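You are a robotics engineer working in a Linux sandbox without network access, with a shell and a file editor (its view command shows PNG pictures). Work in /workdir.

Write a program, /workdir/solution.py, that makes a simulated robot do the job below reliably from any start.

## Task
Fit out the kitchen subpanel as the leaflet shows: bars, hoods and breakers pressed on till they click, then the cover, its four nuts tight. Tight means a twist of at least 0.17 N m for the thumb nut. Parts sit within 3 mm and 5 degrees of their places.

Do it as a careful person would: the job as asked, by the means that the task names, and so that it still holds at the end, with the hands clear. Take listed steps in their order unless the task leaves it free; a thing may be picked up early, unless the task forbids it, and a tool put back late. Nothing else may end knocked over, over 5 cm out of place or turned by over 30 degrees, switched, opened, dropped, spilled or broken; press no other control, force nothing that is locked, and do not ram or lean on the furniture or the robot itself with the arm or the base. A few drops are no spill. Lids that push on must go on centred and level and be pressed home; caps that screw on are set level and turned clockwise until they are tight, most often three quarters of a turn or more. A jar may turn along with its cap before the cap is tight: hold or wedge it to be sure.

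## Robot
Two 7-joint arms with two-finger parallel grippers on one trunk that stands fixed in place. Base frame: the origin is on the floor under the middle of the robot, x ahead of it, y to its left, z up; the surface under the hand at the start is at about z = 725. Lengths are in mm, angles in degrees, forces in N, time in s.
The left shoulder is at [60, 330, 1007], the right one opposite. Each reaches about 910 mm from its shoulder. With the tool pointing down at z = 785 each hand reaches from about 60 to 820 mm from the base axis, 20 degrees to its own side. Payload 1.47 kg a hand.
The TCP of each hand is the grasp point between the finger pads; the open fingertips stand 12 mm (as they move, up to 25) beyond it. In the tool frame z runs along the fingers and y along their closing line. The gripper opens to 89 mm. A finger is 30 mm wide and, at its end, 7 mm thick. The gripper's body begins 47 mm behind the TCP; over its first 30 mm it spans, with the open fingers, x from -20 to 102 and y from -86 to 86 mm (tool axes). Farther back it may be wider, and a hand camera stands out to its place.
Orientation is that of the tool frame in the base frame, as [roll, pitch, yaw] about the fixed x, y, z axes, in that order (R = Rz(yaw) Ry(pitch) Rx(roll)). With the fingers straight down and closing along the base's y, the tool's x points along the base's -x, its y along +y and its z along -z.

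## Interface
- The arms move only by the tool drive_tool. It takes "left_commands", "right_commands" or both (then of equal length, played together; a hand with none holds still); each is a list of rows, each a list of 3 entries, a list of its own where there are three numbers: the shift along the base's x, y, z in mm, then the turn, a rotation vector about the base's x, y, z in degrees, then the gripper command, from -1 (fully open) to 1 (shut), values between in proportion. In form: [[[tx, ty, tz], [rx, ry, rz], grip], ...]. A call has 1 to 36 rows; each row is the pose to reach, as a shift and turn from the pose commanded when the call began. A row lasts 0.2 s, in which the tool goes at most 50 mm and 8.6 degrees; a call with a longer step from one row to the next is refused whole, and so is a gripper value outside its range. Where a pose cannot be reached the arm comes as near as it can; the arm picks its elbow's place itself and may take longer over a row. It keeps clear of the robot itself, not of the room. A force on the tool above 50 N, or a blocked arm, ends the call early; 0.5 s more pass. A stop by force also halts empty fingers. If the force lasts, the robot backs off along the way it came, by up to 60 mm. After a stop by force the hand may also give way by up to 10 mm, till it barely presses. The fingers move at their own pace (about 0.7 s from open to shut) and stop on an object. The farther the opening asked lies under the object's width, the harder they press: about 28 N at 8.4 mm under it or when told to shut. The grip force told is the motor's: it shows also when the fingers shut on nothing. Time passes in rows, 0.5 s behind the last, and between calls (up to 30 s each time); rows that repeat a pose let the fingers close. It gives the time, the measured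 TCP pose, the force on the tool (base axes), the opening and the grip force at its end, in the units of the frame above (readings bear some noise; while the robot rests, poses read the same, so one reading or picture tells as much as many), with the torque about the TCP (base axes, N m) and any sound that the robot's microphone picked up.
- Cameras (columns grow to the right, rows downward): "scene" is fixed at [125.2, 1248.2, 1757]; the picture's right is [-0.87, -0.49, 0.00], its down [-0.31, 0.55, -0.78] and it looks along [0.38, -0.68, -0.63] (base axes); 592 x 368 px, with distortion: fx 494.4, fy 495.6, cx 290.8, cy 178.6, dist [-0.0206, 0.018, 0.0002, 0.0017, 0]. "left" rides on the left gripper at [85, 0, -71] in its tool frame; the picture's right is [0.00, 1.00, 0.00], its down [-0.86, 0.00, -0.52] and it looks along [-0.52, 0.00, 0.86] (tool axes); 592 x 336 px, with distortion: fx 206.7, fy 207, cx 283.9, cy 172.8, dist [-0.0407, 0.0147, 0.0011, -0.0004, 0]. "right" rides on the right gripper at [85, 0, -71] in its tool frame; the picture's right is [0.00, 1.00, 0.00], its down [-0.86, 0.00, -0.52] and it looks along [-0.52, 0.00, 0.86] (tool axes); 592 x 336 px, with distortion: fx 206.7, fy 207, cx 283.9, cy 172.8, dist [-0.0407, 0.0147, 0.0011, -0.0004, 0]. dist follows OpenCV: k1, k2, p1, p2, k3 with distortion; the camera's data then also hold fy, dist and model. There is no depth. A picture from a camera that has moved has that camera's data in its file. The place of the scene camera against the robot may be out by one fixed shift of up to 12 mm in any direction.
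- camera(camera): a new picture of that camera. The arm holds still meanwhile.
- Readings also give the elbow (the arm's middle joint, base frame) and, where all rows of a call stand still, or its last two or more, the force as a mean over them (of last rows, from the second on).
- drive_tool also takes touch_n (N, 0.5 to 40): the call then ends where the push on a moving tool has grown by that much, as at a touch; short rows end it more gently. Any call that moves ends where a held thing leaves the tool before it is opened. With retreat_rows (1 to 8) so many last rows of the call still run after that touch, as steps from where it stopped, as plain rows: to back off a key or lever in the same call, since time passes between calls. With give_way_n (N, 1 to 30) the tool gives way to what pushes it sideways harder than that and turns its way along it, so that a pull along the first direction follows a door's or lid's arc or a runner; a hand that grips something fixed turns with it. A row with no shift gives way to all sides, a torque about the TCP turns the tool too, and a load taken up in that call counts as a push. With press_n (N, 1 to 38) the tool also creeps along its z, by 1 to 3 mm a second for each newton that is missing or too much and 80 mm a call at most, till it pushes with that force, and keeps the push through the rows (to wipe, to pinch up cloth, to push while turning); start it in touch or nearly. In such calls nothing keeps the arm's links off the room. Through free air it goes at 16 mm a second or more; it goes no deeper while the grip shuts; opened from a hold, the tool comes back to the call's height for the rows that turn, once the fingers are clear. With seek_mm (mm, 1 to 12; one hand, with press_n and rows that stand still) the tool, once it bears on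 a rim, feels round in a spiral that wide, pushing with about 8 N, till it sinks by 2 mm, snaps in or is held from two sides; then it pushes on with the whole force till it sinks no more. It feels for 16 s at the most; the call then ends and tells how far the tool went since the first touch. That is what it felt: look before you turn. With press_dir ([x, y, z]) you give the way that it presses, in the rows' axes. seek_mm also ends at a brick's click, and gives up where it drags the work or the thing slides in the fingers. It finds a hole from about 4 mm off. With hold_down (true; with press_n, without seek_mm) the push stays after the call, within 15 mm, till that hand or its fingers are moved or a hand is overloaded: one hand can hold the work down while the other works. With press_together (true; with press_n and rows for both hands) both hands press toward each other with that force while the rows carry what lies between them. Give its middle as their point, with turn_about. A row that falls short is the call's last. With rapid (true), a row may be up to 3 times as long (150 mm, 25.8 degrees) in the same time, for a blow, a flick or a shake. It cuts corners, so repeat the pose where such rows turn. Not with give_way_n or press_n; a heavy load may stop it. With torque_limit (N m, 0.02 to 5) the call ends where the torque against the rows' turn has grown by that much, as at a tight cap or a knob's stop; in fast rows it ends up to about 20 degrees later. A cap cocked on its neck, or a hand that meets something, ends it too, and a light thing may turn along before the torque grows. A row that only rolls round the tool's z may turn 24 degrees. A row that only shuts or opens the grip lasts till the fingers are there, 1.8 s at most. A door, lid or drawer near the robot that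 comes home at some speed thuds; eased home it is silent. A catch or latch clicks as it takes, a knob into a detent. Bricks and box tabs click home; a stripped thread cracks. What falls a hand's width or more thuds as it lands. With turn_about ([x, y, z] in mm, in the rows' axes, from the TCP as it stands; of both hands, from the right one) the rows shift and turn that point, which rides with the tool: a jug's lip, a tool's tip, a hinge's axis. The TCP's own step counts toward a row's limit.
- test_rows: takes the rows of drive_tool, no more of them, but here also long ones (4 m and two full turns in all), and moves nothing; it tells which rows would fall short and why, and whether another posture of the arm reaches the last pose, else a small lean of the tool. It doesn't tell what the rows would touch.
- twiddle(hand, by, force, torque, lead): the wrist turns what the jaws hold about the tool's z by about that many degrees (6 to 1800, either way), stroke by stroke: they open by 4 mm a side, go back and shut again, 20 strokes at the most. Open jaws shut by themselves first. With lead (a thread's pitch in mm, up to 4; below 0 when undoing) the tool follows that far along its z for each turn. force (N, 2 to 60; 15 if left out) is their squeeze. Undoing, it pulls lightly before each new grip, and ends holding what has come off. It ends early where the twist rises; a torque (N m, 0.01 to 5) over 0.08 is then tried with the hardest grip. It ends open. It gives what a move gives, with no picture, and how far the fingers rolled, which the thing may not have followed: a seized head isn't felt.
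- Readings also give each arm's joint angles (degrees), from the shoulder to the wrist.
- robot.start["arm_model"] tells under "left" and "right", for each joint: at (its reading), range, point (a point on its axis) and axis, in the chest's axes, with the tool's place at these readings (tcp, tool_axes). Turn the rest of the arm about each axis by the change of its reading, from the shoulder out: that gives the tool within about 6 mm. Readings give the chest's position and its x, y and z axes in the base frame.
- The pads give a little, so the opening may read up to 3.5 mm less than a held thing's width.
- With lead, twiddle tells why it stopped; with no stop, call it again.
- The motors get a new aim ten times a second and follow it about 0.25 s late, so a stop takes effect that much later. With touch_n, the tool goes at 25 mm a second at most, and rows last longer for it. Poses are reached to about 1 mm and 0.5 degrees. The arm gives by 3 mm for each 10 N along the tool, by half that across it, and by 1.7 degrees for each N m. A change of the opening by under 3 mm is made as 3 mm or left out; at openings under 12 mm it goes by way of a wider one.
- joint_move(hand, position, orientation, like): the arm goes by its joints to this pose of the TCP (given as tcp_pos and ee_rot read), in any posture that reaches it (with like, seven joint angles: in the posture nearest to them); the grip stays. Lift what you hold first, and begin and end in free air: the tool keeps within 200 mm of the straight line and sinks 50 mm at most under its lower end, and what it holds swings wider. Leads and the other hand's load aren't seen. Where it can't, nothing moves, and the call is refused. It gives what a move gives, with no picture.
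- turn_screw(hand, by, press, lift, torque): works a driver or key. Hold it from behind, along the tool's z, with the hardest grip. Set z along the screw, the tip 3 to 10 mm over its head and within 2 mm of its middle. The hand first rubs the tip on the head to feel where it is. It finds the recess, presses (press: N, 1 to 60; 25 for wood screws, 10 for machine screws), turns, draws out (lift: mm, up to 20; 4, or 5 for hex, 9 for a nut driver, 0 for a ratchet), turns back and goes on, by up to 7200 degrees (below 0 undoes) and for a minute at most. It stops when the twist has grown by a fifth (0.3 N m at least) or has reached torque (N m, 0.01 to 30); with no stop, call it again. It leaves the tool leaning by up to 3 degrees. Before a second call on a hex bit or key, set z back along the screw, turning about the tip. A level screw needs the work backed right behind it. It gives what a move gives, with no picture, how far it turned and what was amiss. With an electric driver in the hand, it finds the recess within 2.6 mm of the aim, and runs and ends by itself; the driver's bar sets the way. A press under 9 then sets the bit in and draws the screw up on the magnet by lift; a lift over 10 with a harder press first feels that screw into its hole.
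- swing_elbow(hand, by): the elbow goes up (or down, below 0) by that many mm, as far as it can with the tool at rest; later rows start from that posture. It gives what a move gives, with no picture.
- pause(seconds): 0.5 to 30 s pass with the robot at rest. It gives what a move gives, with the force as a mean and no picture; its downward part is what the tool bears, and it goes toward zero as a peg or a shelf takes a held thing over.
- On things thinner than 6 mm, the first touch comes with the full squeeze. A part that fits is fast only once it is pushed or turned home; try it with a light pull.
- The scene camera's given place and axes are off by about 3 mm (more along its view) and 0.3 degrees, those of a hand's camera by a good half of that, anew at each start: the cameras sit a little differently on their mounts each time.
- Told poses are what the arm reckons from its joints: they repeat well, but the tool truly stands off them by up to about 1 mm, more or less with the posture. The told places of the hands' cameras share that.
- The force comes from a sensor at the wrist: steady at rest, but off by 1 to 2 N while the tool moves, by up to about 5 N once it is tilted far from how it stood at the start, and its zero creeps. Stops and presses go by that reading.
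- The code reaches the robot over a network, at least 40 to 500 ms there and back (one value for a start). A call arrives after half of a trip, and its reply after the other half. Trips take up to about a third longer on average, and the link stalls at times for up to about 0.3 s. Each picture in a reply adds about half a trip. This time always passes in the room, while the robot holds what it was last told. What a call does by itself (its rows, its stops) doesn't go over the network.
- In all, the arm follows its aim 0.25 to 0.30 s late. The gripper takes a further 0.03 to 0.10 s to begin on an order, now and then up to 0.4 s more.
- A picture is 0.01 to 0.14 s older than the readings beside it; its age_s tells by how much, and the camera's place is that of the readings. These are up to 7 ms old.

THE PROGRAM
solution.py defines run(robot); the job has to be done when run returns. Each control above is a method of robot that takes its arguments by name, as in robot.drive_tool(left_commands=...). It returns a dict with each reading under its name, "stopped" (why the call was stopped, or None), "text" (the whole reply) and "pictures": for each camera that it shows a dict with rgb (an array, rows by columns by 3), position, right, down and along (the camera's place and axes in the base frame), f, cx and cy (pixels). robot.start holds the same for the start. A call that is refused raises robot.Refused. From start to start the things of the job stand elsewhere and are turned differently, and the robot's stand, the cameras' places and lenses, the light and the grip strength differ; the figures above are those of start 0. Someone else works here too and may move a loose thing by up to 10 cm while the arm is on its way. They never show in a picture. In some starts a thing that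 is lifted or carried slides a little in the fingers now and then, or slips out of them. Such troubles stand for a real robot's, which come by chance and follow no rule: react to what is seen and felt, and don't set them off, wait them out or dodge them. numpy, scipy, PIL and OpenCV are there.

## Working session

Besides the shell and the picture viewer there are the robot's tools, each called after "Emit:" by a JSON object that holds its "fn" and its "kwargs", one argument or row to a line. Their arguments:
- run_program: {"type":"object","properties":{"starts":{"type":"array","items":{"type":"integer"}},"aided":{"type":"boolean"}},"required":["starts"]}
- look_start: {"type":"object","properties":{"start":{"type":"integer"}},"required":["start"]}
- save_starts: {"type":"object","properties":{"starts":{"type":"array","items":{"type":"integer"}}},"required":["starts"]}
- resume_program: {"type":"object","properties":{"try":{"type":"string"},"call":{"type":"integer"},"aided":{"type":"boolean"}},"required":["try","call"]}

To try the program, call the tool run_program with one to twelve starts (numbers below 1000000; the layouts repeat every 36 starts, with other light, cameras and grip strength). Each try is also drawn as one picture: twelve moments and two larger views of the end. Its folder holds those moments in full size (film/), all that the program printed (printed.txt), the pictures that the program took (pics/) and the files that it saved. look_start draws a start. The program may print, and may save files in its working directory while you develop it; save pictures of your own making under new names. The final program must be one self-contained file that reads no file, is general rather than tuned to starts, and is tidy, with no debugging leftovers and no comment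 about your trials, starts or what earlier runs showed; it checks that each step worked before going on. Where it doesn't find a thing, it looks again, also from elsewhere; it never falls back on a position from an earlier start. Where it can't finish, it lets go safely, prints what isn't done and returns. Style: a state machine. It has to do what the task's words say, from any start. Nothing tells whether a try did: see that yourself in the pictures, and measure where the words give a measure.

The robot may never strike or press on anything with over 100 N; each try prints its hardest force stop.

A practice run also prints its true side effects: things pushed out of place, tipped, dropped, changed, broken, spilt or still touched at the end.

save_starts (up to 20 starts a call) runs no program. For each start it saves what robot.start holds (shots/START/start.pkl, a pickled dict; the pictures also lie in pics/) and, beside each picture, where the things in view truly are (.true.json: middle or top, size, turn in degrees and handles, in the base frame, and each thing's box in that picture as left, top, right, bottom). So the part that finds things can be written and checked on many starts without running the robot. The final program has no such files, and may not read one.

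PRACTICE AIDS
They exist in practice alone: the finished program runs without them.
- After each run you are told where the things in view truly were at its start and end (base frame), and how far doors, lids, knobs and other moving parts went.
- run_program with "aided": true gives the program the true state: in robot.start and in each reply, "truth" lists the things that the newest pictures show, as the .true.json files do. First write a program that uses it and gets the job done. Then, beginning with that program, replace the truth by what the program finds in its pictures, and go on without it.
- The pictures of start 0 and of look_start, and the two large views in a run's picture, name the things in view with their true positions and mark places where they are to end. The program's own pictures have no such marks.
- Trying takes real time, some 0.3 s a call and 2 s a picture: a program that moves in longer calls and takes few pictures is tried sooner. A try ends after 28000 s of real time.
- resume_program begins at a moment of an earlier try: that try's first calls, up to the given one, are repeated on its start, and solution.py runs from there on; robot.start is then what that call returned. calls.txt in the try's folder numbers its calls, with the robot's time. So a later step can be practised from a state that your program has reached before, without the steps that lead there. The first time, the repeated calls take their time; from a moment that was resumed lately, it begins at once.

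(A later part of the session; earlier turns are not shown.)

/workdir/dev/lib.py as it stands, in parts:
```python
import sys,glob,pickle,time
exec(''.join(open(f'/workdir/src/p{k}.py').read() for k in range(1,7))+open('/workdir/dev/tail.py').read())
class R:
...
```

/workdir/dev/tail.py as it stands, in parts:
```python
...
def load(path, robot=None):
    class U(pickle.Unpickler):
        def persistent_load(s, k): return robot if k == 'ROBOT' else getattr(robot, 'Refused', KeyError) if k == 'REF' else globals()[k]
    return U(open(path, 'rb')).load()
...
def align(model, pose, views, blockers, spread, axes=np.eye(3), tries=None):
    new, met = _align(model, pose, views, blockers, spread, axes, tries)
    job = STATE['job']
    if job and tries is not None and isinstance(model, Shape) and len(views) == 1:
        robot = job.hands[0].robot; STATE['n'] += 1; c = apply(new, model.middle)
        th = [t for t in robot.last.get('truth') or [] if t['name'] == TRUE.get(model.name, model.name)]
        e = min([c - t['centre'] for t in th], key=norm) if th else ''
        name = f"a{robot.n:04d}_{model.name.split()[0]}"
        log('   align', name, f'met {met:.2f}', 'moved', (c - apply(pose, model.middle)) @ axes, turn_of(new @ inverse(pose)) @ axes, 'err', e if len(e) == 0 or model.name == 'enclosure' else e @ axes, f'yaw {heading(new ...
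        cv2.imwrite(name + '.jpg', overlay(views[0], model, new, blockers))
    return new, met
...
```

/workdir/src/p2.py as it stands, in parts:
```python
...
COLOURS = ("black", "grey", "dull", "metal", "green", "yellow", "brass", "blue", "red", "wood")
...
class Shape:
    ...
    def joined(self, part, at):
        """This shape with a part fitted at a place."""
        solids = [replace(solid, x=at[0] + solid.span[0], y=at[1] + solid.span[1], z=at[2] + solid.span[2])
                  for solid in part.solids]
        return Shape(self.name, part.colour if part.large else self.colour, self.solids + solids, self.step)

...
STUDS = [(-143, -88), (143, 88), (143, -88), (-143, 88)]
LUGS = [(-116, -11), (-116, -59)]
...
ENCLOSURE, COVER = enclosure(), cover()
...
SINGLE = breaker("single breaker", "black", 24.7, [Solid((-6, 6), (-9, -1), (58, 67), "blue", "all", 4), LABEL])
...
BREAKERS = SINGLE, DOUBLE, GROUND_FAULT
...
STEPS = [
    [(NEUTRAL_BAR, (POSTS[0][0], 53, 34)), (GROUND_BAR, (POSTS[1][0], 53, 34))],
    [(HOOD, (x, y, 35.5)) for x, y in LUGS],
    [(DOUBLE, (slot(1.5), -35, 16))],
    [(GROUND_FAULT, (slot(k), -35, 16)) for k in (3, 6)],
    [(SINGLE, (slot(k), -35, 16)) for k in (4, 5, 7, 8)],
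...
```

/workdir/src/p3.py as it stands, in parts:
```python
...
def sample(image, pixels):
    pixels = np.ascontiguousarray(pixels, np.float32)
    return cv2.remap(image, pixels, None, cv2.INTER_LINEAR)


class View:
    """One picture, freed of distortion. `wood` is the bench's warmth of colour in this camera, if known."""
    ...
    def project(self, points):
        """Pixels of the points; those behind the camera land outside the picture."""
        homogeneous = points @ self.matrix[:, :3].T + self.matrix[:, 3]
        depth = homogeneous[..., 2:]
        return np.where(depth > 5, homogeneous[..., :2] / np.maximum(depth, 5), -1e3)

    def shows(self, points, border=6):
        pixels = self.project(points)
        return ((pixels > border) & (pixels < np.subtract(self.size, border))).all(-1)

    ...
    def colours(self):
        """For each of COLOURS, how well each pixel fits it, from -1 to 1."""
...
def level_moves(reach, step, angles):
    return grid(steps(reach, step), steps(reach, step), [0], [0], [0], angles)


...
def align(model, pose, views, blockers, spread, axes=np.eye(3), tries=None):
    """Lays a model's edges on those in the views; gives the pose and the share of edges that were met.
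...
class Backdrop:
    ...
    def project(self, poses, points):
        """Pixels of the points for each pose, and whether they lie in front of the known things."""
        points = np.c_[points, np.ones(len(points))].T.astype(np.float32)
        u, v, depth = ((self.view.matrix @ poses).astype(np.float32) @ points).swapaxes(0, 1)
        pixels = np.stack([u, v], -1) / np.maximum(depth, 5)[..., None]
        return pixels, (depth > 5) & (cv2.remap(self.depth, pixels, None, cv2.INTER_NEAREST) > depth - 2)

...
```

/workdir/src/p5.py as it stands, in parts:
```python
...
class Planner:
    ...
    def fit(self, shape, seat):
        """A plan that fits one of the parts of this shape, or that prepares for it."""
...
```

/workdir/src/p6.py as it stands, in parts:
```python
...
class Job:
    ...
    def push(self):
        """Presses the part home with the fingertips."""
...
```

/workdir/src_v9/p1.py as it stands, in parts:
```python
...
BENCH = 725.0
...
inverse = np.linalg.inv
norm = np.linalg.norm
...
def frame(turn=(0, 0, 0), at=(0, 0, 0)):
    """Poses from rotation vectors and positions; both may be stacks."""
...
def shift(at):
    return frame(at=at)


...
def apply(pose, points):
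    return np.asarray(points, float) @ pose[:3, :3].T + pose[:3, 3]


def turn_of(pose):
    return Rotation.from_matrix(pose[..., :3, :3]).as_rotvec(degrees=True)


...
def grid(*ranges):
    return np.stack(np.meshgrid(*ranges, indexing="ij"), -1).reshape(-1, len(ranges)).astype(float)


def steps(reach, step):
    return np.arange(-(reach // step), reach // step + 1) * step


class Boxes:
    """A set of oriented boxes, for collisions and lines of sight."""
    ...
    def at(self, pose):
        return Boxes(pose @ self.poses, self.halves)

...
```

Emit:
{"fn": "run_program", "kwargs": {
  "starts": [130,131,132,133,134,135,136,137,138,139,140,141],
  "aided": false
}}

```text
start 130: the program ran to its end; ended at 1489 s after 484 calls; force stops 0; side effects: none; picture: runs/034_start130/film.png
truly, at the start (base frame, mm): subpanel enclosure middle [683.0, 267.0, 764.0], turned -83.0 degrees; panel cover middle [642.0, 648.0, 739.0], turned 15.0 degrees; neutral bar middle [460.0, 172.0, 736.0], turned -84.0 degrees; ground bar middle [499.0, 330.0, 734.0], turned -89.0 degrees; lug hood middle [523.0, 211.0, 734.0], turned 166.0 degrees; lug hood middle [461.0, 475.0, 734.0], turned -105.0 degrees; double breaker middle [635.0, 28.0, 750.0], turned -127.0 degrees; ground fault breaker middle [576.0, -111.0, 737.0], turned -166.0 degrees; single breaker middle [783.0, -151.0, 737.0], turned 159.0 degrees; single breaker middle [465.0, -110.0, 737.0], turned -172.0 degrees; ground fault breaker middle [446.0, 21.0, 737.0], turned -161.0 degrees; single breaker middle [766.0, -10.0, 737.0], turned 157.0 degrees; single breaker middle [594.0, -244.0, 737.0], turned 154.0 degrees; thumb nut middle [527.0, 463.0, 733.0], turned 28.0 degrees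; thumb nut middle [413.0, 384.0, 733.0], turned 80.0 degrees; thumb nut middle [513.0, 122.0, 733.0], turned 35.0 degrees
truly, at the end (base frame, mm): subpanel enclosure middle [631.0, 267.0, 764.0], turned -84.0 degrees; panel cover middle [631.0, 267.0, 802.0], turned -84.0 degrees; double breaker middle [590.0, 316.0, 775.0], turned -84.0 degrees; ground fault breaker middle [594.0, 278.0, 775.0], turned -84.0 degrees; single breaker middle [605.0, 177.0, 775.0], turned -84.0 degrees; single breaker middle [597.0, 253.0, 775.0], turned -83.0 degrees; ground fault breaker middle [603.0, 202.0, 775.0], turned -83.0 degrees; single breaker middle [608.0, 152.0, 775.0], turned -83.0 degrees; single breaker middle [600.0, 227.0, 775.0], turned -84.0 degrees; thumb nut middle [528.0, 400.0, 798.0], turned -80.0 degrees; thumb nut middle [703.0, 419.0, 798.0], turned 23.0 degrees; thumb nut middle [559.0, 116.0, 798.0], turned -90.0 degrees
The subpanel is fitted out.

start 131: the program ran to its end; ended at 1561 s after 539 calls; force stops 0; side effects: none; picture: runs/034_start131/film.png
truly, at the start (base frame, mm): subpanel enclosure middle [696.0, 122.0, 764.0], turned -88.0 degrees; panel cover middle [667.0, 496.0, 739.0], turned -71.0 degrees; neutral bar middle [514.0, 34.0, 736.0], turned -97.0 degrees; ground bar middle [537.0, 201.0, 734.0], turned -75.0 degrees; lug hood middle [508.0, 118.0, 734.0], turned 2.0 degrees; lug hood middle [453.0, 211.0, 734.0], turned -173.0 degrees; double breaker middle [445.0, -150.0, 750.0], turned -153.0 degrees; ground fault breaker middle [506.0, -367.0, 737.0], turned -66.0 degrees; single breaker middle [752.0, -113.0, 737.0], turned 31.0 degrees; single breaker middle [567.0, -240.0, 737.0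], turned -71.0 degrees; ground fault breaker middle [605.0, -344.0, 737.0], turned -149.0 degrees; single breaker middle [683.0, -221.0, 737.0], turned 62.0 degrees; single breaker middle [890.0, -308.0, 737.0], turned 136.0 degrees; thumb nut middle [542.0, 276.0, 733.0], turned 56.0 degrees; thumb nut middle [422.0, 57.0, 733.0], turned 154.0 degrees; thumb nut middle [566.0, -104.0, 733.0], turned 68.0 degrees
truly, at the end (base frame, mm): subpanel enclosure middle [608.0, 92.0, 764.0], turned -87.0 degrees; panel cover middle [608.0, 93.0, 802.0], turned -88.0 degrees; double breaker middle [571.0, 143.0, 775.0], turned -87.0 degrees; ground fault breaker middle [576.0, 29.0, 775.0], turned -87.0 degrees; single breaker middle [577.0, 4.0, 775.0], turned -88.0 degrees; single breaker middle [574.0, 80.0, 775.0], turned -87.0 degrees; ground fault breaker middle [573.0, 105.0, 775.0], turned -87.0 degrees; single breaker middle [575.0, 54.0, 775.0], turned -87.0 degrees; single breaker middle [578.0, -22.0, 775.0], turned -87.0 degrees; thumb nut middle [514.0, 231.0, 798.0], turned 51.0 degrees; thumb nut middle [703.0, -47.0, 798.0], turned 130.0 degrees; thumb nut middle [527.0, -55.0, 798.0], turned 111.0 degrees; thumb nut middle [690.0, 239.0, 798.0], turned 126.0 degrees
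The subpanel is fitted out.

start 132: the program ran to its end; ended at 1886 s after 593 calls; force stops 0; side effects: none; picture: runs/034_start132/film.png
truly, at the start (base frame, mm): subpanel enclosure middle [719.0, 322.0, 764.0], turned -88.0 degrees; panel cover middle [692.0, 696.0, 739.0], turned 67.0 degrees; neutral bar middle [560.0, 263.0, 736.0], turned -99.0 degrees; ground bar middle [525.0, 401.0, 734.0], turned -34.0 degrees; lug hood middle [699.0, 59.0, 734.0], turned -43.0 degrees; lug hood middle [484.0, 65.0, 734.0], turned 89.0 degrees; double breaker middle [654.0, -217.0, 750.0], turned 53.0 degrees; ground fault breaker middle [801.0, -30.0, 737.0], turned -159.0 degrees; single breaker middle [585.0, 70.0, 737.0], turned 76.0 degrees; single breaker middle [683.0, -44.0, 737.0], turned -147.0 degrees; ground fault breaker middle [811.0, 74.0, 737.0], turned -158.0 degrees; single breaker middle [783.0, -106.0, 737.0], turned -175.0 degrees; single breaker middle [558.0, -61.0, 737.0], turned 105.0 degrees; thumb nut middle [488.0, 560.0, 733.0], turned -167.0 degrees; thumb nut middle [506.0, 289.0, 733.0], turned 159.0 degrees; thumb nut middle [510.0, 172.0, 733.0], turned -66.0 degrees
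truly, at the end (base frame, mm): subpanel enclosure middle [651.0, 323.0, 764.0], turned -88.0 degrees; panel cover middle [651.0, 323.0, 802.0], turned -88.0 degrees; double breaker middle [614.0, 374.0, 775.0], turned -88.0 degrees; ground fault breaker middle [615.0, 336.0, 775.0], turned -88.0 degrees; single breaker middle [619.0, 234.0, 775.0], turned -88.0 degrees; single breaker middle [616.0, 310.0, 775.0], turned -88.0 degrees; ground fault breaker middle [618.0, 260.0, 775.0], turned -88.0 degrees; single breaker middle [620.0, 209.0, 775.0], turned -88.0 degrees; single breaker middle [617.0, 285.0, 775.0], turned -88.0 degrees; thumb nut middle [558.0, 462.0, 798.0], turned 140.0 degrees; thumb nut middle [734.0, 469.0, 798.0], turned 142.0 degrees; thumb nut middle [568.0, 177.0, 798.0], turned -102.0 degrees; thumb nut middle [744.0, 183.0, 798.0], turned 125.0 degrees
Setback in put_down: the neutral bar slipped out
Setback in pick: the fingers missed the ground bar
Setback in insert: the nut slipped out
The subpanel is fitted out.

start 133: the program ran to its end; ended at 1655 s after 564 calls; force stops 0; side effects: none; picture: runs/034_start133/film.png
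truly, at the start (base frame, mm): subpanel enclosure middle [655.0, 210.0, 764.0], turned -90.0 degrees; panel cover middle [577.0, 612.0, 739.0], turned 110.0 degrees; neutral bar middle [486.0, 167.0, 734.0], turned -67.0 degrees; ground bar middle [512.0, 287.0, 736.0], turned -96.0 degrees; lug hood middle [430.0, 308.0, 734.0], turned 22.0 degrees; lug hood middle [476.0, 54.0, 734.0], turned 157.0 degrees; double breaker middle [644.0, -262.0, 750.0], turned -122.0 degrees; ground fault breaker middle [742.0, -141.0, 737.0], turned 28.0 degrees; single breaker middle [569.0, -57.0, 737.0], turned -69.0 degrees; single breaker middle [780.0, -241.0, 737.0], turned 31.0 degrees; ground fault breaker middle [442.0, -124.0, 737.0], turned 159.0 degrees; single breaker middle [747.0, -47.0, 737.0], turned -62.0 degrees; single breaker middle [511.0, -262.0, 737.0], turned 167.0 degrees; thumb nut middle [475.0, 375.0, 733.0], turned -141.0 degrees; thumb nut middle [424.0, 259.0, 733.0], turned -17.0 degrees; thumb nut middle [430.0, 72.0, 733.0], turned 175.0 degrees
truly, at the end (base frame, mm): subpanel enclosure middle [630.0, 223.0, 764.0], turned -91.0 degrees; panel cover middle [630.0, 222.0, 802.0], turned -91.0 degrees; double breaker middle [596.0, 276.0, 775.0], turned -91.0 degrees; ground fault breaker middle [594.0, 162.0, 775.0], turned -91.0 degrees; single breaker middle [594.0, 212.0, 775.0], turned -91.0 degrees; single breaker middle [593.0, 136.0, 775.0], turned -91.0 degrees; ground fault breaker middle [595.0, 238.0, 775.0], turned -91.0 degrees; single breaker middle [593.0, 111.0, 775.0], turned -91.0 degrees; single breaker middle [594.0, 187.0, 775.0], turned -91.0 degrees; thumb nut middle [720.0, 364.0, 798.0], turned -177.0 degrees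; thumb nut middle [539.0, 81.0, 798.0], turned -67.0 degrees; thumb nut middle [544.0, 367.0, 798.0], turned -168.0 degrees; thumb nut middle [715.0, 78.0, 798.0], turned -132.0 degrees
Setback in hand_over: the single breaker slipped out
Setback in hand_over: the single breaker slipped out
Setback in insert: the nut slipped out
The subpanel is fitted out.

start 134: the program ran to its end; ended at 1556 s after 531 calls; force stops 0; side effects: none; picture: runs/034_start134/film.png
truly, at the start (base frame, mm): subpanel enclosure middle [685.0, 222.0, 764.0], turned -87.0 degrees; panel cover middle [677.0, 613.0, 739.0], turned 84.0 degrees; neutral bar middle [405.0, -79.0, 734.0], turned -86.0 degrees; ground bar middle [510.0, 200.0, 734.0], turned 75.0 degrees; lug hood middle [523.0, 126.0, 734.0], turned 90.0 degrees; lug hood middle [441.0, 115.0, 734.0], turned 80.0 degrees; double breaker middle [705.0, -216.0, 750.0], turned 160.0 degrees; ground fault breaker middle [586.0, -148.0, 737.0], turned 101.0 degrees; single breaker middle [459.0, -262.0, 737.0], turned -142.0 degrees; single breaker middle [479.0, -144.0, 737.0], turned -122.0 degrees; ground fault breaker middle [681.0, -120.0, 737.0], turned 114.0 degrees; single breaker middle [709.0, -35.0, 737.0], turned -167.0 degrees; single breaker middle [519.0, -8.0, 737.0], turned 30.0 degrees; thumb nut middle [525.0, 391.0, 733.0], turned -43.0 degrees; thumb nut middle [427.0, 265.0, 733.0], turned -56.0 degrees; thumb nut middle [524.0, 278.0, 733.0], turned 3.0 degrees
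truly, at the end (base frame, mm): subpanel enclosure middle [632.0, 237.0, 764.0], turned -88.0 degrees; panel cover middle [633.0, 237.0, 802.0], turned -88.0 degrees; double breaker middle [595.0, 288.0, 775.0], turned -88.0 degrees; ground fault breaker middle [597.0, 250.0, 775.0], turned -88.0 degrees; single breaker middle [600.0, 148.0, 775.0], turned -88.0 degrees; single breaker middle [597.0, 225.0, 775.0], turned -88.0 degrees; ground fault breaker middle [599.0, 174.0, 775.0], turned -88.0 degrees; single breaker middle [600.0, 123.0, 775.0], turned -88.0 degrees; single breaker middle [598.0, 199.0, 775.0], turned -88.0 degrees; thumb nut middle [724.0, 96.0, 798.0], turned -159.0 degrees; thumb nut middle [548.0, 91.0, 798.0], turned -105.0 degrees; thumb nut middle [716.0, 382.0, 798.0], turned 101.0 degrees; thumb nut middle [540.0, 377.0, 798.0], turned 88.0 degrees
Setback in insert: the cover slipped out
The subpanel is fitted out.

start 135: the program ran to its end; ended at 1558 s after 497 calls; force stops 0; side effects: none; picture: runs/034_start135/film.png
truly, at the start (base frame, mm): subpanel enclosure middle [674.0, 150.0, 764.0], turned 85.0 degrees; panel cover middle [709.0, 588.0, 739.0], turned -161.0 degrees; neutral bar middle [481.0, 4.0, 734.0], turned -47.0 degrees; ground bar middle [479.0, 265.0, 734.0], turned 66.0 degrees; lug hood middle [683.0, 398.0, 734.0], turned 22.0 degrees; lug hood middle [611.0, -67.0, 734.0], turned 20.0 degrees; double breaker middle [704.0, -277.0, 750.0], turned -140.0 degrees; ground fault breaker middle [808.0, -126.0, 737.0], turned -76.0 degrees; single breaker middle [582.0, -157.0, 737.0], turned -180.0 degrees; single breaker middle [457.0, -223.0, 737.0], turned 57.0 degrees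; ground fault breaker middle [683.0, -145.0, 737.0], turned 156.0 degrees; single breaker middle [482.0, -104.0, 737.0], turned 47.0 degrees; single breaker middle [574.0, -313.0, 737.0], turned 134.0 degrees; thumb nut middle [454.0, 431.0, 733.0], turned -151.0 degrees; thumb nut middle [532.0, 366.0, 733.0], turned 122.0 degrees; thumb nut middle [508.0, 94.0, 733.0], turned -76.0 degrees
truly, at the end (base frame, mm): subpanel enclosure middle [610.0, 167.0, 764.0], turned 84.0 degrees; panel cover middle [610.0, 166.0, 802.0], turned 84.0 degrees; double breaker middle [639.0, 111.0, 775.0], turned 84.0 degrees; ground fault breaker middle [651.0, 224.0, 775.0], turned 85.0 degrees; single breaker middle [653.0, 250.0, 775.0], turned 84.0 degrees; single breaker middle [648.0, 199.0, 775.0], turned 84.0 degrees; ground fault breaker middle [643.0, 149.0, 775.0], turned 84.0 degrees; single breaker middle [646.0, 174.0, 775.0], turned 84.0 degrees; single breaker middle [656.0, 275.0, 775.0], turned 84.0 degrees; thumb nut middle [537.0, 318.0, 798.0], turned 169.0 degrees; thumb nut middle [712.0, 300.0, 798.0], turned 14.0 degrees; thumb nut middle [508.0, 33.0, 798.0], turned -150.0 degrees; thumb nut middle [683.0, 15.0, 798.0], turned 75.0 degrees
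The subpanel is fitted out.

start 136: the program ran to its end; ended at 1984 s after 643 calls; force stops 0; side effects: none; picture: runs/034_start136/film.png
truly, at the start (base frame, mm): subpanel enclosure middle [716.0, 49.0, 764.0], turned -84.0 degrees; panel cover middle [720.0, 409.0, 739.0], turned 86.0 degrees; neutral bar middle [539.0, -274.0, 734.0], turned -4.0 degrees; ground bar middle [512.0, 287.0, 734.0], turned 101.0 degrees; lug hood middle [459.0, 55.0, 734.0], turned 79.0 degrees; lug hood middle [560.0, 131.0, 734.0], turned -136.0 degrees; double breaker middle [584.0, -383.0, 750.0], turned -45.0 degrees; ground fault breaker middle [698.0, -372.0, 737.0], turned 117.0 degrees; single breaker middle [564.0, -188.0, 758.0], turned -96.0 degrees; single breaker middle [752.0, -184.0, 737.0], turned -159.0 degrees; ground fault breaker middle [528.0, -75.0, 737.0], turned 52.0 degrees; single breaker middle [666.0, -200.0, 737.0], turned 108.0 degrees; single breaker middle [804.0, -337.0, 737.0], turned 22.0 degrees; thumb nut middle [497.0, 133.0, 733.0], turned -164.0 degrees; thumb nut middle [558.0, 17.0, 733.0], turned -88.0 degrees; thumb nut middle [880.0, -262.0, 733.0], turned 59.0 degrees
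truly, at the end (base frame, mm): subpanel enclosure middle [612.0, 50.0, 764.0], turned -84.0 degrees; panel cover middle [612.0, 51.0, 802.0], turned -84.0 degrees; double breaker middle [571.0, 99.0, 775.0], turned -83.0 degrees; single breaker middle [578.0, 35.0, 775.0], turned -84.0 degrees; single breaker middle [581.0, 10.0, 775.0], turned -83.0 degrees; ground fault breaker middle [575.0, 61.0, 775.0], turned -84.0 degrees; thumb nut middle [540.0, -102.0, 798.0], turned 138.0 degrees; thumb nut middle [715.0, -82.0, 798.0], turned -92.0 degrees; thumb nut middle [683.0, 202.0, 798.0], turned 69.0 degrees
Setback in pick: the fingers missed the hood
Setback in hand_over: the ground fault breaker slipped out
Setback in hand_over: the single breaker slipped out
The subpanel is fitted out.

start 137: the program ran to its end; ended at 1613 s after 578 calls; force stops 0; side effects: none; picture: runs/034_start137/film.png
truly, at the start (base frame, mm): subpanel enclosure middle [655.0, 110.0, 764.0], turned -90.0 degrees; panel cover middle [669.0, 514.0, 739.0], turned 29.0 degrees; neutral bar middle [508.0, -215.0, 734.0], turned -106.0 degrees; ground bar middle [657.0, 311.0, 734.0], turned -175.0 degrees; lug hood middle [448.0, 366.0, 734.0], turned -121.0 degrees; lug hood middle [479.0, 118.0, 734.0], turned 146.0 degrees; double breaker middle [642.0, -97.0, 750.0], turned 159.0 degrees; ground fault breaker middle [739.0, -381.0, 737.0], turned 161.0 degrees; single breaker middle [533.0, -102.0, 737.0], turned -75.0 degrees; single breaker middle [748.0, -113.0, 737.0], turned 157.0 degrees; ground fault breaker middle [474.0, 10.0, 737.0], turned -85.0 degrees; single breaker middle [545.0, -331.0, 737.0], turned -131.0 degrees; single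 breaker middle [895.0, -200.0, 737.0], turned 7.0 degrees; thumb nut middle [505.0, 228.0, 733.0], turned 94.0 degrees; thumb nut middle [499.0, 185.0, 733.0], turned -15.0 degrees; thumb nut middle [580.0, -209.0, 733.0], turned 35.0 degrees
truly, at the end (base frame, mm): subpanel enclosure middle [623.0, 68.0, 764.0], turned -88.0 degrees; panel cover middle [622.0, 68.0, 802.0], turned -88.0 degrees; double breaker middle [587.0, 120.0, 775.0], turned -88.0 degrees; ground fault breaker middle [588.0, 82.0, 775.0], turned -88.0 degrees; single breaker middle [589.0, 31.0, 775.0], turned -88.0 degrees; single breaker middle [591.0, -20.0, 775.0], turned -88.0 degrees; ground fault breaker middle [590.0, 6.0, 775.0], turned -88.0 degrees; single breaker middle [588.0, 56.0, 775.0], turned -89.0 degrees; single breaker middle [591.0, -45.0, 775.0], turned -88.0 degrees; thumb nut middle [531.0, 209.0, 798.0], turned 64.0 degrees; thumb nut middle [707.0, 214.0, 798.0], turned 42.0 degrees; thumb nut middle [715.0, -72.0, 798.0], turned 40.0 degrees; thumb nut middle [539.0, -77.0, 798.0], turned -46.0 degrees
Setback in pick: the nut is not where it was
The subpanel is fitted out.

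start 138: the program ran to its end; ended at 1722 s after 624 calls; force stops 0; side effects: none; picture: runs/034_start138/film.png
truly, at the start (base frame, mm): subpanel enclosure middle [685.0, 243.0, 764.0], turned -95.0 degrees; panel cover middle [648.0, 605.0, 739.0], turned 175.0 degrees; neutral bar middle [565.0, -33.0, 734.0], turned -85.0 degrees; ground bar middle [497.0, 218.0, 734.0], turned -90.0 degrees; lug hood middle [535.0, 429.0, 734.0], turned 13.0 degrees; lug hood middle [466.0, 39.0, 734.0], turned 25.0 degrees; double breaker middle [743.0, -217.0, 750.0], turned 100.0 degrees; ground fault breaker middle [746.0, -99.0, 737.0], turned 30.0 degrees; single breaker middle [495.0, -79.0, 737.0], turned -167.0 degrees; single breaker middle [537.0, -275.0, 737.0], turned -50.0 degrees; ground fault breaker middle [651.0, -4.0, 737.0], turned 109.0 degrees; single breaker middle [493.0, 116.0, 737.0], turned 112.0 degrees; single breaker middle [471.0, -182.0, 737.0], turned -65.0 degrees; thumb nut middle [490.0, 378.0, 733.0], turned 83.0 degrees; thumb nut middle [407.0, 358.0, 733.0], turned -102.0 degrees; thumb nut middle [400.0, 143.0, 733.0], turned 82.0 degrees
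truly, at the end (base frame, mm): subpanel enclosure middle [651.0, 256.0, 764.0], turned -95.0 degrees; panel cover middle [651.0, 256.0, 802.0], turned -95.0 degrees; double breaker middle [621.0, 312.0, 775.0], turned -95.0 degrees; ground fault breaker middle [610.0, 198.0, 775.0], turned -95.0 degrees; single breaker middle [606.0, 148.0, 775.0], turned -95.0 degrees; single breaker middle [613.0, 224.0, 775.0], turned -95.0 degrees; ground fault breaker middle [617.0, 274.0, 775.0], turned -95.0 degrees; single breaker middle [608.0, 173.0, 775.0], turned -95.0 degrees; single breaker middle [615.0, 249.0, 775.0], turned -95.0 degrees; thumb nut middle [576.0, 407.0, 798.0], turned 96.0 degrees; thumb nut middle [752.0, 391.0, 798.0], turned -137.0 degrees; thumb nut middle [550.0, 122.0, 798.0], turned -92.0 degrees
Setback in pick: the fingers missed the ground bar
Setback in insert: the single breaker slipped out
Setback in hand_over: the single breaker slipped out
Setback in insert: the nut slipped out
The subpanel is fitted out.

start 139: the program ran to its end; ended at 1616 s after 483 calls; force stops 0; side effects: none; picture: runs/034_start139/film.png
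truly, at the start (base frame, mm): subpanel enclosure middle [691.0, 159.0, 764.0], turned -90.0 degrees; panel cover middle [581.0, 565.0, 739.0], turned -57.0 degrees; neutral bar middle [424.0, 182.0, 734.0], turned -125.0 degrees; ground bar middle [531.0, 224.0, 734.0], turned 108.0 degrees; lug hood middle [453.0, -27.0, 734.0], turned -43.0 degrees; lug hood middle [404.0, -55.0, 734.0], turned 99.0 degrees; double breaker middle [820.0, -263.0, 750.0], turned 8.0 degrees; ground fault breaker middle [532.0, -351.0, 737.0], turned 129.0 degrees; single breaker middle [509.0, 60.0, 737.0], turned 64.0 degrees; single breaker middle [633.0, -87.0, 737.0], turned -3.0 degrees; ground fault breaker middle [755.0, -98.0, 737.0], turned 121.0 degrees; single breaker middle [485.0, -198.0, 737.0], turned -56.0 degrees; single breaker middle [622.0, -247.0, 737.0], turned 25.0 degrees; thumb nut middle [540.0, 305.0, 733.0], turned -104.0 degrees; thumb nut middle [500.0, -70.0, 733.0], turned -168.0 degrees; thumb nut middle [455.0, -120.0, 733.0], turned 12.0 degrees
truly, at the end (base frame, mm): subpanel enclosure middle [621.0, 194.0, 764.0], turned -93.0 degrees; panel cover middle [621.0, 195.0, 802.0], turned -94.0 degrees; double breaker middle [589.0, 249.0, 775.0], turned -93.0 degrees; ground fault breaker middle [587.0, 211.0, 775.0], turned -93.0 degrees; single breaker middle [584.0, 160.0, 775.0], turned -93.0 degrees; single breaker middle [580.0, 84.0, 775.0], turned -93.0 degrees; ground fault breaker middle [583.0, 135.0, 775.0], turned -93.0 degrees; single breaker middle [581.0, 109.0, 775.0], turned -93.0 degrees; single breaker middle [586.0, 185.0, 775.0], turned -93.0 degrees; thumb nut middle [717.0, 332.0, 798.0], turned 139.0 degrees;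 thumb nut middle [541.0, 342.0, 798.0], turned -138.0 degrees; thumb nut middle [525.0, 57.0, 798.0], turned -10.0 degrees
The subpanel is fitted out.

start 140: the program ran to its end; ended at 1476 s after 479 calls; force stops 0; side effects: none; picture: runs/034_start140/film.png
truly, at the start (base frame, mm): subpanel enclosure middle [655.0, 310.0, 764.0], turned -90.0 degrees; panel cover middle [616.0, 672.0, 739.0], turned -151.0 degrees; neutral bar middle [460.0, 233.0, 734.0], turned 1.0 degrees; ground bar middle [479.0, 459.0, 734.0], turned -3.0 degrees; lug hood middle [493.0, 414.0, 734.0], turned -98.0 degrees; lug hood middle [422.0, 183.0, 734.0], turned -29.0 degrees; double breaker middle [706.0, -144.0, 750.0], turned 163.0 degrees; ground fault breaker middle [484.0, -150.0, 737.0], turned 167.0 degrees; single breaker middle [777.0, 41.0, 737.0], turned -125.0 degrees; single breaker middle [459.0, 82.0, 758.0], turned 178.0 degrees; ground fault breaker middle [667.0, 72.0, 737.0], turned -87.0 degrees; single breaker middle [549.0, -3.0, 737.0], turned -107.0 degrees; single breaker middle [441.0, -27.0, 737.0], turned -29.0 degrees; thumb nut middle [503.0, 327.0, 733.0], turned 30.0 degrees; thumb nut middle [416.0, 407.0, 733.0], turned -75.0 degrees; thumb nut middle [450.0, 322.0, 733.0], turned -40.0 degrees
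truly, at the end (base frame, mm): subpanel enclosure middle [655.0, 310.0, 764.0], turned -90.0 degrees; panel cover middle [654.0, 311.0, 802.0], turned -90.0 degrees; double breaker middle [620.0, 362.0, 775.0], turned -90.0 degrees; ground fault breaker middle [620.0, 324.0, 775.0], turned -90.0 degrees; single breaker middle [620.0, 197.0, 775.0], turned -90.0 degrees; single breaker middle [620.0, 299.0, 775.0], turned -90.0 degrees; ground fault breaker middle [620.0, 248.0, 775.0], turned -90.0 degrees; single breaker middle [620.0, 274.0, 775.0], turned -90.0 degrees; single breaker middle [620.0, 223.0, 775.0], turned -90.0 degrees; thumb nut middle [743.0, 453.0, 798.0], turned 8.0 degrees; thumb nut middle [567.0, 167.0, 798.0], turned -125.0 degrees; thumb nut middle [743.0, 167.0, 798.0], turned -53.0 degrees; thumb nut middle [567.0, 453.0, 798.0], turned -164.0 degrees
Setback in hand_over: the single breaker slipped out
The subpanel is fitted out.

start 141: the program ran to its end; ended at 1696 s after 604 calls; force stops 0; side effects: none; picture: runs/034_start141/film.png
truly, at the start (base frame, mm): subpanel enclosure middle [670.0, 133.0, 764.0], turned -92.0 degrees; panel cover middle [641.0, 494.0, 739.0], turned 160.0 degrees; neutral bar middle [516.0, -80.0, 734.0], turned -77.0 degrees; ground bar middle [512.0, 272.0, 736.0], turned -103.0 degrees; lug hood middle [697.0, -137.0, 734.0], turned 137.0 degrees; lug hood middle [423.0, -111.0, 734.0], turned 68.0 degrees; double breaker middle [629.0, -258.0, 750.0], turned -4.0 degrees; ground fault breaker middle [531.0, -403.0, 737.0], turned 1.0 degrees; single breaker middle [503.0, 95.0, 737.0], turned 14.0 degrees; single breaker middle [810.0, -144.0, 737.0], turned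 -130.0 degrees; ground fault breaker middle [827.0, -329.0, 737.0], turned -77.0 degrees; single breaker middle [684.0, -406.0, 737.0], turned 48.0 degrees; single breaker middle [473.0, -208.0, 737.0], turned -45.0 degrees; thumb nut middle [448.0, 265.0, 733.0], turned 3.0 degrees; thumb nut middle [425.0, 377.0, 733.0], turned 174.0 degrees; thumb nut middle [720.0, -82.0, 733.0], turned 128.0 degrees
truly, at the end (base frame, mm): subpanel enclosure middle [613.0, 170.0, 764.0], turned -94.0 degrees; panel cover middle [613.0, 169.0, 802.0], turned -94.0 degrees; double breaker middle [582.0, 225.0, 775.0], turned -94.0 degrees; ground fault breaker middle [579.0, 187.0, 775.0], turned -95.0 degrees; single breaker middle [572.0, 86.0, 775.0], turned -94.0 degrees; single breaker middle [570.0, 60.0, 775.0], turned -94.0 degrees; ground fault breaker middle [574.0, 111.0, 775.0], turned -94.0 degrees; single breaker middle [577.0, 162.0, 775.0], turned -94.0 degrees; single breaker middle [575.0, 136.0, 775.0], turned -94.0 degrees; thumb nut middle [690.0, 20.0, 798.0], turned -47.0 degrees; thumb nut middle [514.0, 34.0, 798.0], turned 101.0 degrees; thumb nut middle [712.0, 306.0, 798.0], turned 145.0 degrees; thumb nut middle [537.0, 319.0, 798.0], turned 50.0 degrees
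Setback in pick: the fingers missed the neutral bar
Setback in hand_over: the double breaker slipped out
Setback in hand_over: the ground fault breaker slipped out
The subpanel is fitted out.
```

View /workdir/runs/034_start136/film.png

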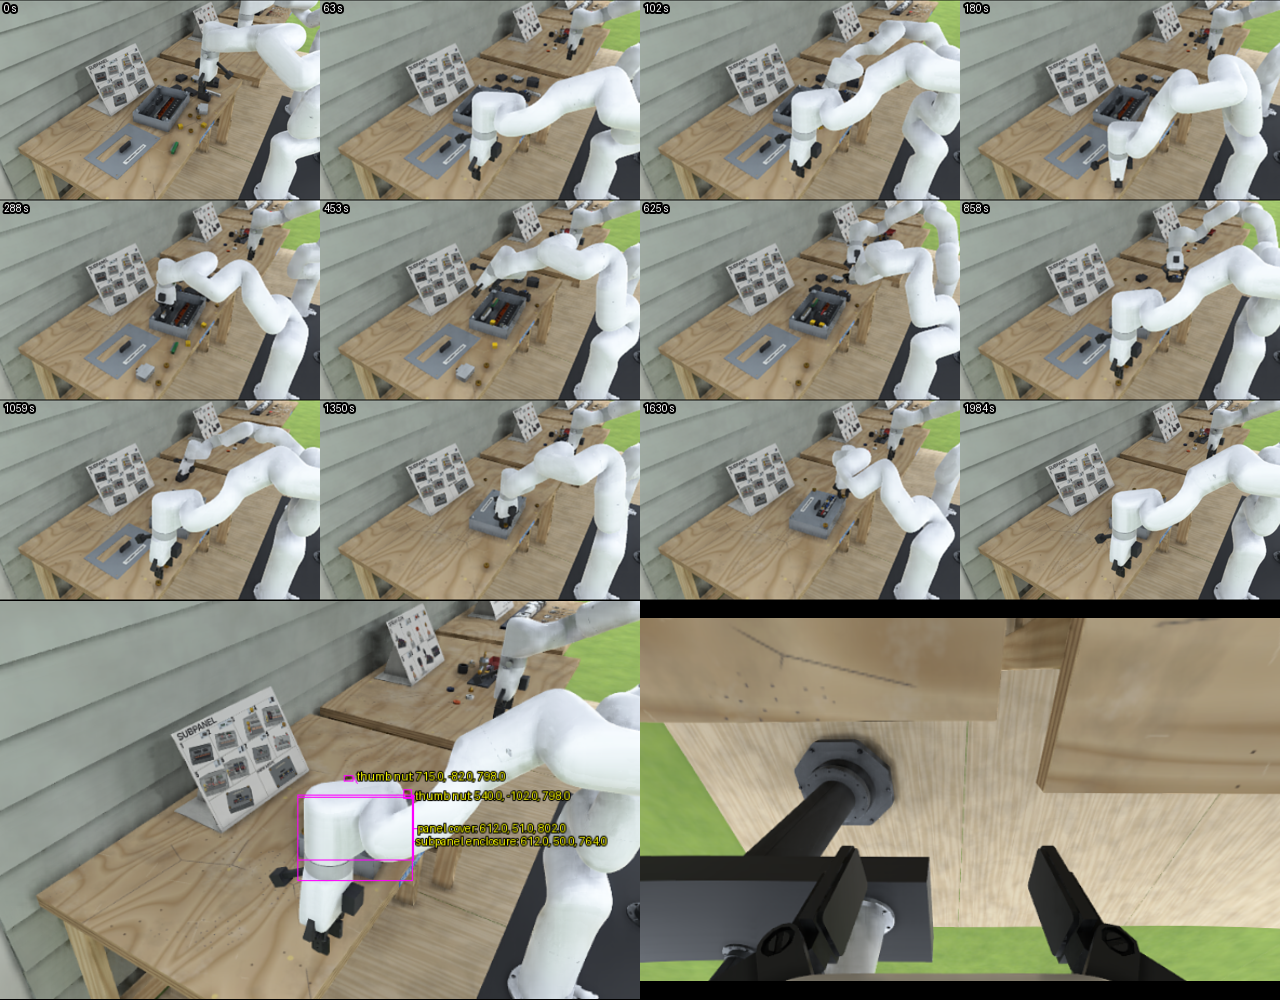

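```bash
cd /workdir; ls runs/034_start136 runs/034_start136/film; ls runs/034_start136/pics | tail -12; ls runs/034_start136/pics | wc -l; tail -25 runs/034_start136/calls.txt; cat runs/034_start136/printed.txt; cat runs/034_start136/pics/$(ls runs/034_start136/pics | grep json | tail -1)
```

```text
runs/034_start136:
calls.txt
film
film.png
pics
printed.txt
solution.py

runs/034_start136/film:
00_0s.png
01_63s.png
02_102s.png
03_180s.png
04_288s.png
05_453s.png
06_625s.png
07_858s.png
08_1059s.png
09_1350s.png
10_1630s.png
11_1984s.png
683_left.json
683_left.png
685_left.json
685_left.png
690_left.json
690_left.png
694_left.json
694_left.png
696_left.json
696_left.png
698_left.json
698_left.png
336
619 1787.9 s camera
620 1790.5 s drive_tool
621 1790.8 s camera
622 1793.4 s drive_tool
623 1793.8 s camera
624 1801.8 s drive_tool
625 1804.5 s joint_move
626 1805.1 s test_rows
627 1807.8 s drive_tool
628 1808.1 s camera
629 1812.6 s drive_tool
630 1813.8 s drive_tool
631 1814.1 s camera
632 1818.2 s drive_tool
633 1818.5 s camera
634 1820.2 s drive_tool
635 1820.5 s camera
636 1822.5 s drive_tool
637 1823.7 s drive_tool
638 1824.8 s drive_tool
639 1885.9 s twiddle
640 1945.3 s twiddle
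641 1978.4 s twiddle
642 1979.9 s drive_tool
643 1984.0 s drive_tool
Setback in pick: the fingers missed the hood
Setback in hand_over: the ground fault breaker slipped out
Setback in hand_over: the single breaker slipped out
The subpanel is fitted out.
{"position": [761.2, 168.1, 907.5], "right": [-0.3991, -0.9169, -0.0002], "down": [-0.7825, 0.3404, 0.5214], "along": [-0.478, 0.2083, -0.8533], "f": 206.7, "cx": 283.9, "cy": 172.8, "fy": 207.0, "dist": [-0.0407, 0.0147, 0.0011, -0.0004, 0], "model": "radial", "age_s": 0.045}
```

```bash
cd /workdir; export OMP_NUM_THREADS=1 OPENBLAS_NUM_THREADS=1
cat > dev/verify.py <<'E'
"""Measures the fitted parts in the hand pictures of final-file tries: verify.py out run:x,y,yaw ..."""
exec(''.join(open(f'/workdir/src/p{k}.py').read() for k in range(1,7)))
import sys,glob,json,re
np.set_printoptions(precision=1,suppress=True,linewidth=200)
def view(f):
    d=json.load(open(f[:-3]+'json')); d['rgb']=cv2.imread(f)[...,::-1]; return View(d,np.zeros(3),Boxes())
def draw(v,items,c,Zm=2):
    im=cv2.resize((255*(np.clip(v.rgb,0,255)[...,::-1]/255)**.7).astype(np.uint8),None,fx=Zm,fy=Zm,interpolation=cv2.INTER_CUBIC)
    for p in items: cv2.circle(im,tuple(np.round(v.project(p)*Zm+.5).astype(int)),3,(255,0,255),-1)
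    return cv2.resize(im,(592,336),interpolation=cv2.INTER_AREA)
inner=[p for st in STEPS[:5] for p in st]; full=ENCLOSURE
for s,a in inner: full=full.joined(s,a)
closed=full.joined(COVER,STEPS[5][0][1]); ims=[]
for arg in sys.argv[2:]:
    run,p=arg.split(':'); x,y,yaw=map(float,p.split(',')); P=frame((0,0,yaw),(x,y,BENCH))
    fs=sorted(glob.glob(f'/workdir/runs/{run}/pics/*.png'),key=lambda f:int(f.split('/')[-1].split('_')[0]))
    fs=[f for f in fs if 'scene' not in f]
    for f in fs[::-1]:
        v=view(f); tops=apply(P,[(a,b,54.5) for a,b in LUGS])
        if norm(v.eye[:2]-(x,y))<150 and v.shows(tops).all() and (sample(v.colours[COLOURS.index('yellow')],v.project(tops)[None])>0).all(): break
    Q,met=align(full,P,[v],Boxes(),(5,5,3,.3,.3,3),tries=level_moves(6,1,steps(2,.5))); out=[]
    for k,(s,a) in enumerate(inner):
        others=ENCLOSURE.cores.at(Q)+sum((t.cores.at(Q@shift(b)) for j,(t,b) in enumerate(inner) if j!=k),Boxes())
        N,m=align(s,Q@shift(a),[v],others,(3,3,3,.5,.5,3),Q[:3,:3],grid(steps(3,1),steps(3,1),[0],[0],[0],[0]))
        d=inverse(Q@shift(a))@N; out.append(f'{s.name[0]}{norm(d[:3,3]):.1f}/{norm(turn_of(d)):.0f}({m:.1f})')
    calls=[l.split() for l in open(f'/workdir/runs/{run}/calls.txt') if l[0].isdigit()]; T=[]; prev=None
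    for c in calls:
        if c[3]=='twiddle':
            if prev[3]!='twiddle': T.append(0)
            T[-1]+=float(c[1])-float(prev[1])
        prev=c
    print(run,f.split('/')[-1],f'met {met:.2f}',' '.join(out),'twiddle s',np.round(T))
    a=draw(v,[apply(Q,np.add(a,(0,0,s.push[0] if s not in BREAKERS else 58))) for s,a in inner],0); cv2.putText(a,run[9:],(5,25),0,.8,(0,0,255),2)
    studs=apply(P,[(u,w,81.5) for u,w in STUDS]); last=view(fs[-3])
    ims.append(np.hstack([a,draw(last,[],0)]))
for k in range(0,len(ims),4): cv2.imwrite(f'/workdir/v/{sys.argv[1]}{k//4}.jpg',np.vstack(ims[k:k+4]))
E
python3 dev/verify.py ver 034_start130:631,267,-84 034_start131:608,92,-87 034_start132:651,323,-88 034_start133:630,223,-91 034_start134:632,237,-88 034_start135:610,167,84 034_start136:612,50,-84 034_start137:623,68,-88 034_start138:651,256,-95 034_start139:621,194,-93 034_start140:655,310,-90 034_start141:613,170,-94
```

```text
034_start130 000_left.png met 0.25 n1.7/0(0.3) g3.4/1(0.4) h3.4/1(0.4) h5.0/0(0.3) d3.7/1(0.3) g6.9/3(0.3) g1.5/2(0.3) s2.8/0(0.3) s4.0/1(0.3) s2.8/1(0.4) s1.0/2(0.3) twiddle s [151. 150. 153. 156.]
034_start131 500_left.png met 0.51 n1.5/0(0.6) g0.9/0(0.7) h0.5/0(0.9) h0.5/1(0.7) d0.3/0(0.6) g2.8/0(0.9) g1.6/0(0.6) s0.6/0(0.8) s0.3/1(0.7) s0.6/0(0.4) s0.6/1(0.5) twiddle s [137. 152. 139. 154.]
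034_start132 000_left.png met 0.23 n2.7/1(0.4) g1.7/2(0.3) h4.1/0(0.4) h4.2/0(0.3) d2.8/0(0.2) g1.2/0(0.3) g2.9/0(0.2) s4.0/2(0.3) s3.7/1(0.2) s3.1/3(0.3) s3.4/0(0.3) twiddle s [154. 159. 161. 155.]
034_start133 106_left.png met 0.18 n2.8/3(0.3) g3.8/2(0.3) h4.8/0(0.4) h3.7/0(0.3) d2.3/0(0.3) g1.8/0(0.2) g2.0/0(0.3) s2.5/1(0.2) s2.1/0(0.2) s0.8/0(0.2) s1.2/1(0.2) twiddle s [146. 158. 156. 155.]
034_start134 000_left.png met 0.26 n7.3/3(0.3) g2.6/3(0.4) h1.4/0(0.5) h2.0/0(0.2) d2.4/3(0.4) g4.5/0(0.4) g5.3/0(0.3) s3.4/0(0.3) s2.3/1(0.4) s4.2/1(0.2) s1.2/1(0.3) twiddle s [151. 152. 138. 148.]
034_start135 000_left.png met 0.22 n1.9/2(0.3) g5.2/2(0.3) h2.4/0(0.5) h5.0/0(0.5) d4.5/2(0.4) g2.3/4(0.4) g0.7/1(0.4) s4.2/0(0.4) s0.7/0(0.4) s1.7/1(0.2) s1.6/1(0.3) twiddle s [152. 155. 158. 152.]
034_start136 499_left.png met 0.52 n1.7/0(0.7) g0.6/0(0.7) h1.4/1(0.9) h1.3/1(1.0) d0.9/0(0.8) g0.7/1(0.3) g1.7/1(0.7) s3.5/0(0.1) s0.5/1(0.4) s1.1/0(0.3) s2.8/1(0.2) twiddle s [165. 159. 151. 154.]
034_start137 000_left.png met 0.30 n2.0/1(0.3) g1.8/0(0.3) h4.5/0(0.5) h4.4/0(0.4) d0.5/0(0.5) g2.7/1(0.5) g1.8/1(0.5) s4.3/0(0.4) s5.6/1(0.4) s4.6/0(0.3) s2.0/1(0.4) twiddle s [152. 150. 143. 150.]
034_start138 000_left.png met 0.32 n8.4/1(0.4) g2.5/1(0.4) h2.0/0(0.5) h4.9/0(0.4) d2.0/1(0.4) g3.7/1(0.5) g5.0/2(0.5) s1.2/0(0.5) s4.4/3(0.4) s6.5/0(0.3) s6.5/1(0.4) twiddle s [149. 150. 155. 153.]
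034_start139 443_left.png met 0.52 n0.8/0(0.7) g0.7/1(0.7) h0.6/1(0.9) h0.6/0(0.7) d0.3/0(0.6) g1.3/1(0.9) g1.1/0(0.6) s0.6/0(0.8) s0.4/0(0.7) s0.4/1(0.4) s0.3/1(0.6) twiddle s [153. 156. 155. 155.]
034_start140 358_left.png met 0.52 n2.5/0(0.7) g1.0/1(0.8) h1.2/0(0.9) h1.6/0(0.9) d1.5/1(0.6) g0.8/0(0.5) g0.5/0(0.7) s2.0/1(0.2) s0.5/1(0.3) s1.3/1(0.3) s4.2/0(0.3) twiddle s [160. 157. 151. 151.]
034_start141 000_left.png met 0.23 n1.0/0(0.4) g3.0/1(0.3) h1.5/2(0.4) h2.4/0(0.4) d1.5/2(0.3) g1.6/1(0.2) g4.3/0(0.2) s0.7/0(0.2) s0.4/0(0.3) s1.0/0(0.2) s2.6/1(0.2) twiddle s [147. 156. 152. 149.]
```

```bash
cd /workdir; export OMP_NUM_THREADS=1 OPENBLAS_NUM_THREADS=1
python3 - <<'E'
s=open('/workdir/dev/verify.py').read()
a=s.index("    for f in fs[::-1]:"); z=s.index("    Q,met=align")
s=s[:a]+'''    def fit(f):
        v=view(f)
        if norm(v.eye[:2]-(x,y))>170 or not v.shows(apply(P,(0,0,60))): return -1
        pts=apply(P,[np.add(a,(0,-5,67)) for s,a in inner if s is SINGLE])
        blue=sample(cv2.dilate(v.colours[COLOURS.index('blue')],np.ones((7,7))),v.project(pts)[None])[0]
        red=sample(cv2.dilate(v.colours[COLOURS.index('yellow')],np.ones((7,7))),v.project(apply(P,[(a,b,50) for a,b in LUGS]))[None])[0]
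        if (blue>0).sum()<3 or red.max()<-.5: return 0
        return align(full,P,[v],Boxes(),(5,5,3,.3,.3,3),tries=level_moves(6,1,steps(2,.5)))[1]+(blue>0).sum()/5
    f=max(fs[-70:],key=fit); v=view(f)
'''+s[z:]
open('/workdir/dev/verify.py','w').write(s)
E
python3 dev/verify.py ver 034_start130:631,267,-84 034_start131:608,92,-87 034_start132:651,323,-88 034_start133:630,223,-91 034_start134:632,237,-88 034_start135:610,167,84 034_start136:612,50,-84 034_start137:623,68,-88 034_start138:651,256,-95 034_start139:621,194,-93 034_start140:655,310,-90 034_start141:613,170,-94
```

```text
034_start130 438_left.png met 0.55 n0.9/0(0.6) g1.2/0(0.7) h0.6/1(1.0) h1.8/1(0.6) d1.3/0(0.6) g0.6/0(0.7) g0.5/0(0.8) s0.8/0(0.6) s0.5/1(0.7) s1.4/1(0.7) s2.0/0(0.6) twiddle s [151. 150. 153. 156.]
034_start131 500_left.png met 0.51 n1.5/0(0.6) g0.9/0(0.7) h0.5/0(0.9) h0.5/1(0.7) d0.3/0(0.6) g2.8/0(0.9) g1.6/0(0.6) s0.6/0(0.8) s0.3/1(0.7) s0.6/0(0.4) s0.6/1(0.5) twiddle s [137. 152. 139. 154.]
034_start132 520_left.png met 0.48 n1.3/0(0.3) g0.1/0(0.8) h0.7/2(0.9) h0.3/0(0.1) d0.4/1(0.5) g0.7/0(0.6) g0.5/0(0.8) s1.3/0(0.7) s0.6/0(0.7) s1.7/0(0.6) s0.5/0(0.7) twiddle s [154. 159. 161. 155.]
034_start133 487_left.png met 0.53 n1.1/0(0.7) g1.3/0(0.7) h0.5/0(0.9) h3.0/0(0.4) d0.2/0(0.6) g0.4/0(0.7) g0.9/0(0.8) s1.1/0(0.7) s0.6/0(0.7) s1.1/0(0.7) s0.9/0(0.5) twiddle s [146. 158. 156. 155.]
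034_start134 473_left.png met 0.58 n2.3/0(0.6) g1.4/1(0.7) h1.2/0(0.8) h4.5/1(0.4) d0.9/1(0.3) g1.3/0(0.8) g1.6/0(0.9) s1.0/0(0.6) s0.5/0(0.7) s0.7/0(0.7) s0.7/0(0.5) twiddle s [151. 152. 138. 148.]
034_start135 451_left.png met 0.53 n0.4/0(0.7) g0.2/0(0.6) h1.8/0(0.8) h0.5/1(0.8) d1.2/0(0.6) g0.2/1(0.7) g0.8/1(0.7) s0.8/1(0.7) s0.2/2(0.5) s0.6/1(0.6) s0.4/0(0.5) twiddle s [152. 155. 158. 152.]
034_start136 573_left.png met 0.46 n1.9/0(0.3) g0.5/0(0.8) h0.5/1(0.7) h0.7/0(0.3) d0.7/0(0.5) g1.2/0(0.6) g1.2/1(0.8) s1.2/0(0.7) s0.8/0(0.7) s1.1/0(0.7) s0.7/0(0.8) twiddle s [165. 159. 151. 154.]
034_start137 492_right.png met 0.47 n3.8/0(0.6) g2.3/1(0.8) h0.0/0(0.0) h0.0/0(0.0) d0.9/0(0.6) g0.2/0(0.7) g0.4/0(0.7) s0.5/0(0.7) s1.5/0(0.6) s2.8/1(0.5) s2.9/0(0.2) twiddle s [152. 150. 143. 150.]
034_start138 543_left.png met 0.52 n0.9/0(0.6) g0.8/0(0.7) h0.5/1(1.0) h2.1/1(0.5) d0.2/0(0.6) g0.6/0(0.7) g0.8/0(0.8) s0.9/0(0.7) s0.6/0(0.6) s0.9/1(0.6) s1.1/0(0.7) twiddle s [149. 150. 155. 153.]
034_start139 432_left.png met 0.55 n0.4/0(0.7) g0.4/0(0.6) h0.6/0(1.0) h2.6/1(0.5) d0.5/0(0.6) g1.2/0(0.8) g1.1/0(0.8) s1.1/0(0.7) s0.6/0(0.6) s0.9/1(0.6) s1.3/0(0.8) twiddle s [153. 156. 155. 155.]
034_start140 225_left.png met 0.37 n0.9/0(0.8) g0.6/0(0.8) h6.5/1(0.5) h3.6/0(0.3) d4.1/1(0.1) g2.0/0(0.3) g2.9/0(0.3) s2.1/1(0.3) s2.6/1(0.3) s2.7/0(0.2) s0.0/0(0.0) twiddle s [160. 157. 151. 151.]
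034_start141 551_left.png met 0.55 n0.8/0(0.7) g2.1/0(0.7) h0.4/0(1.0) h4.0/1(0.4) d0.4/0(0.7) g0.8/0(0.7) g0.8/0(0.8) s0.7/0(0.7) s0.7/0(0.7) s1.0/0(0.7) s1.0/0(0.9) twiddle s [147. 156. 152. 149.]
```

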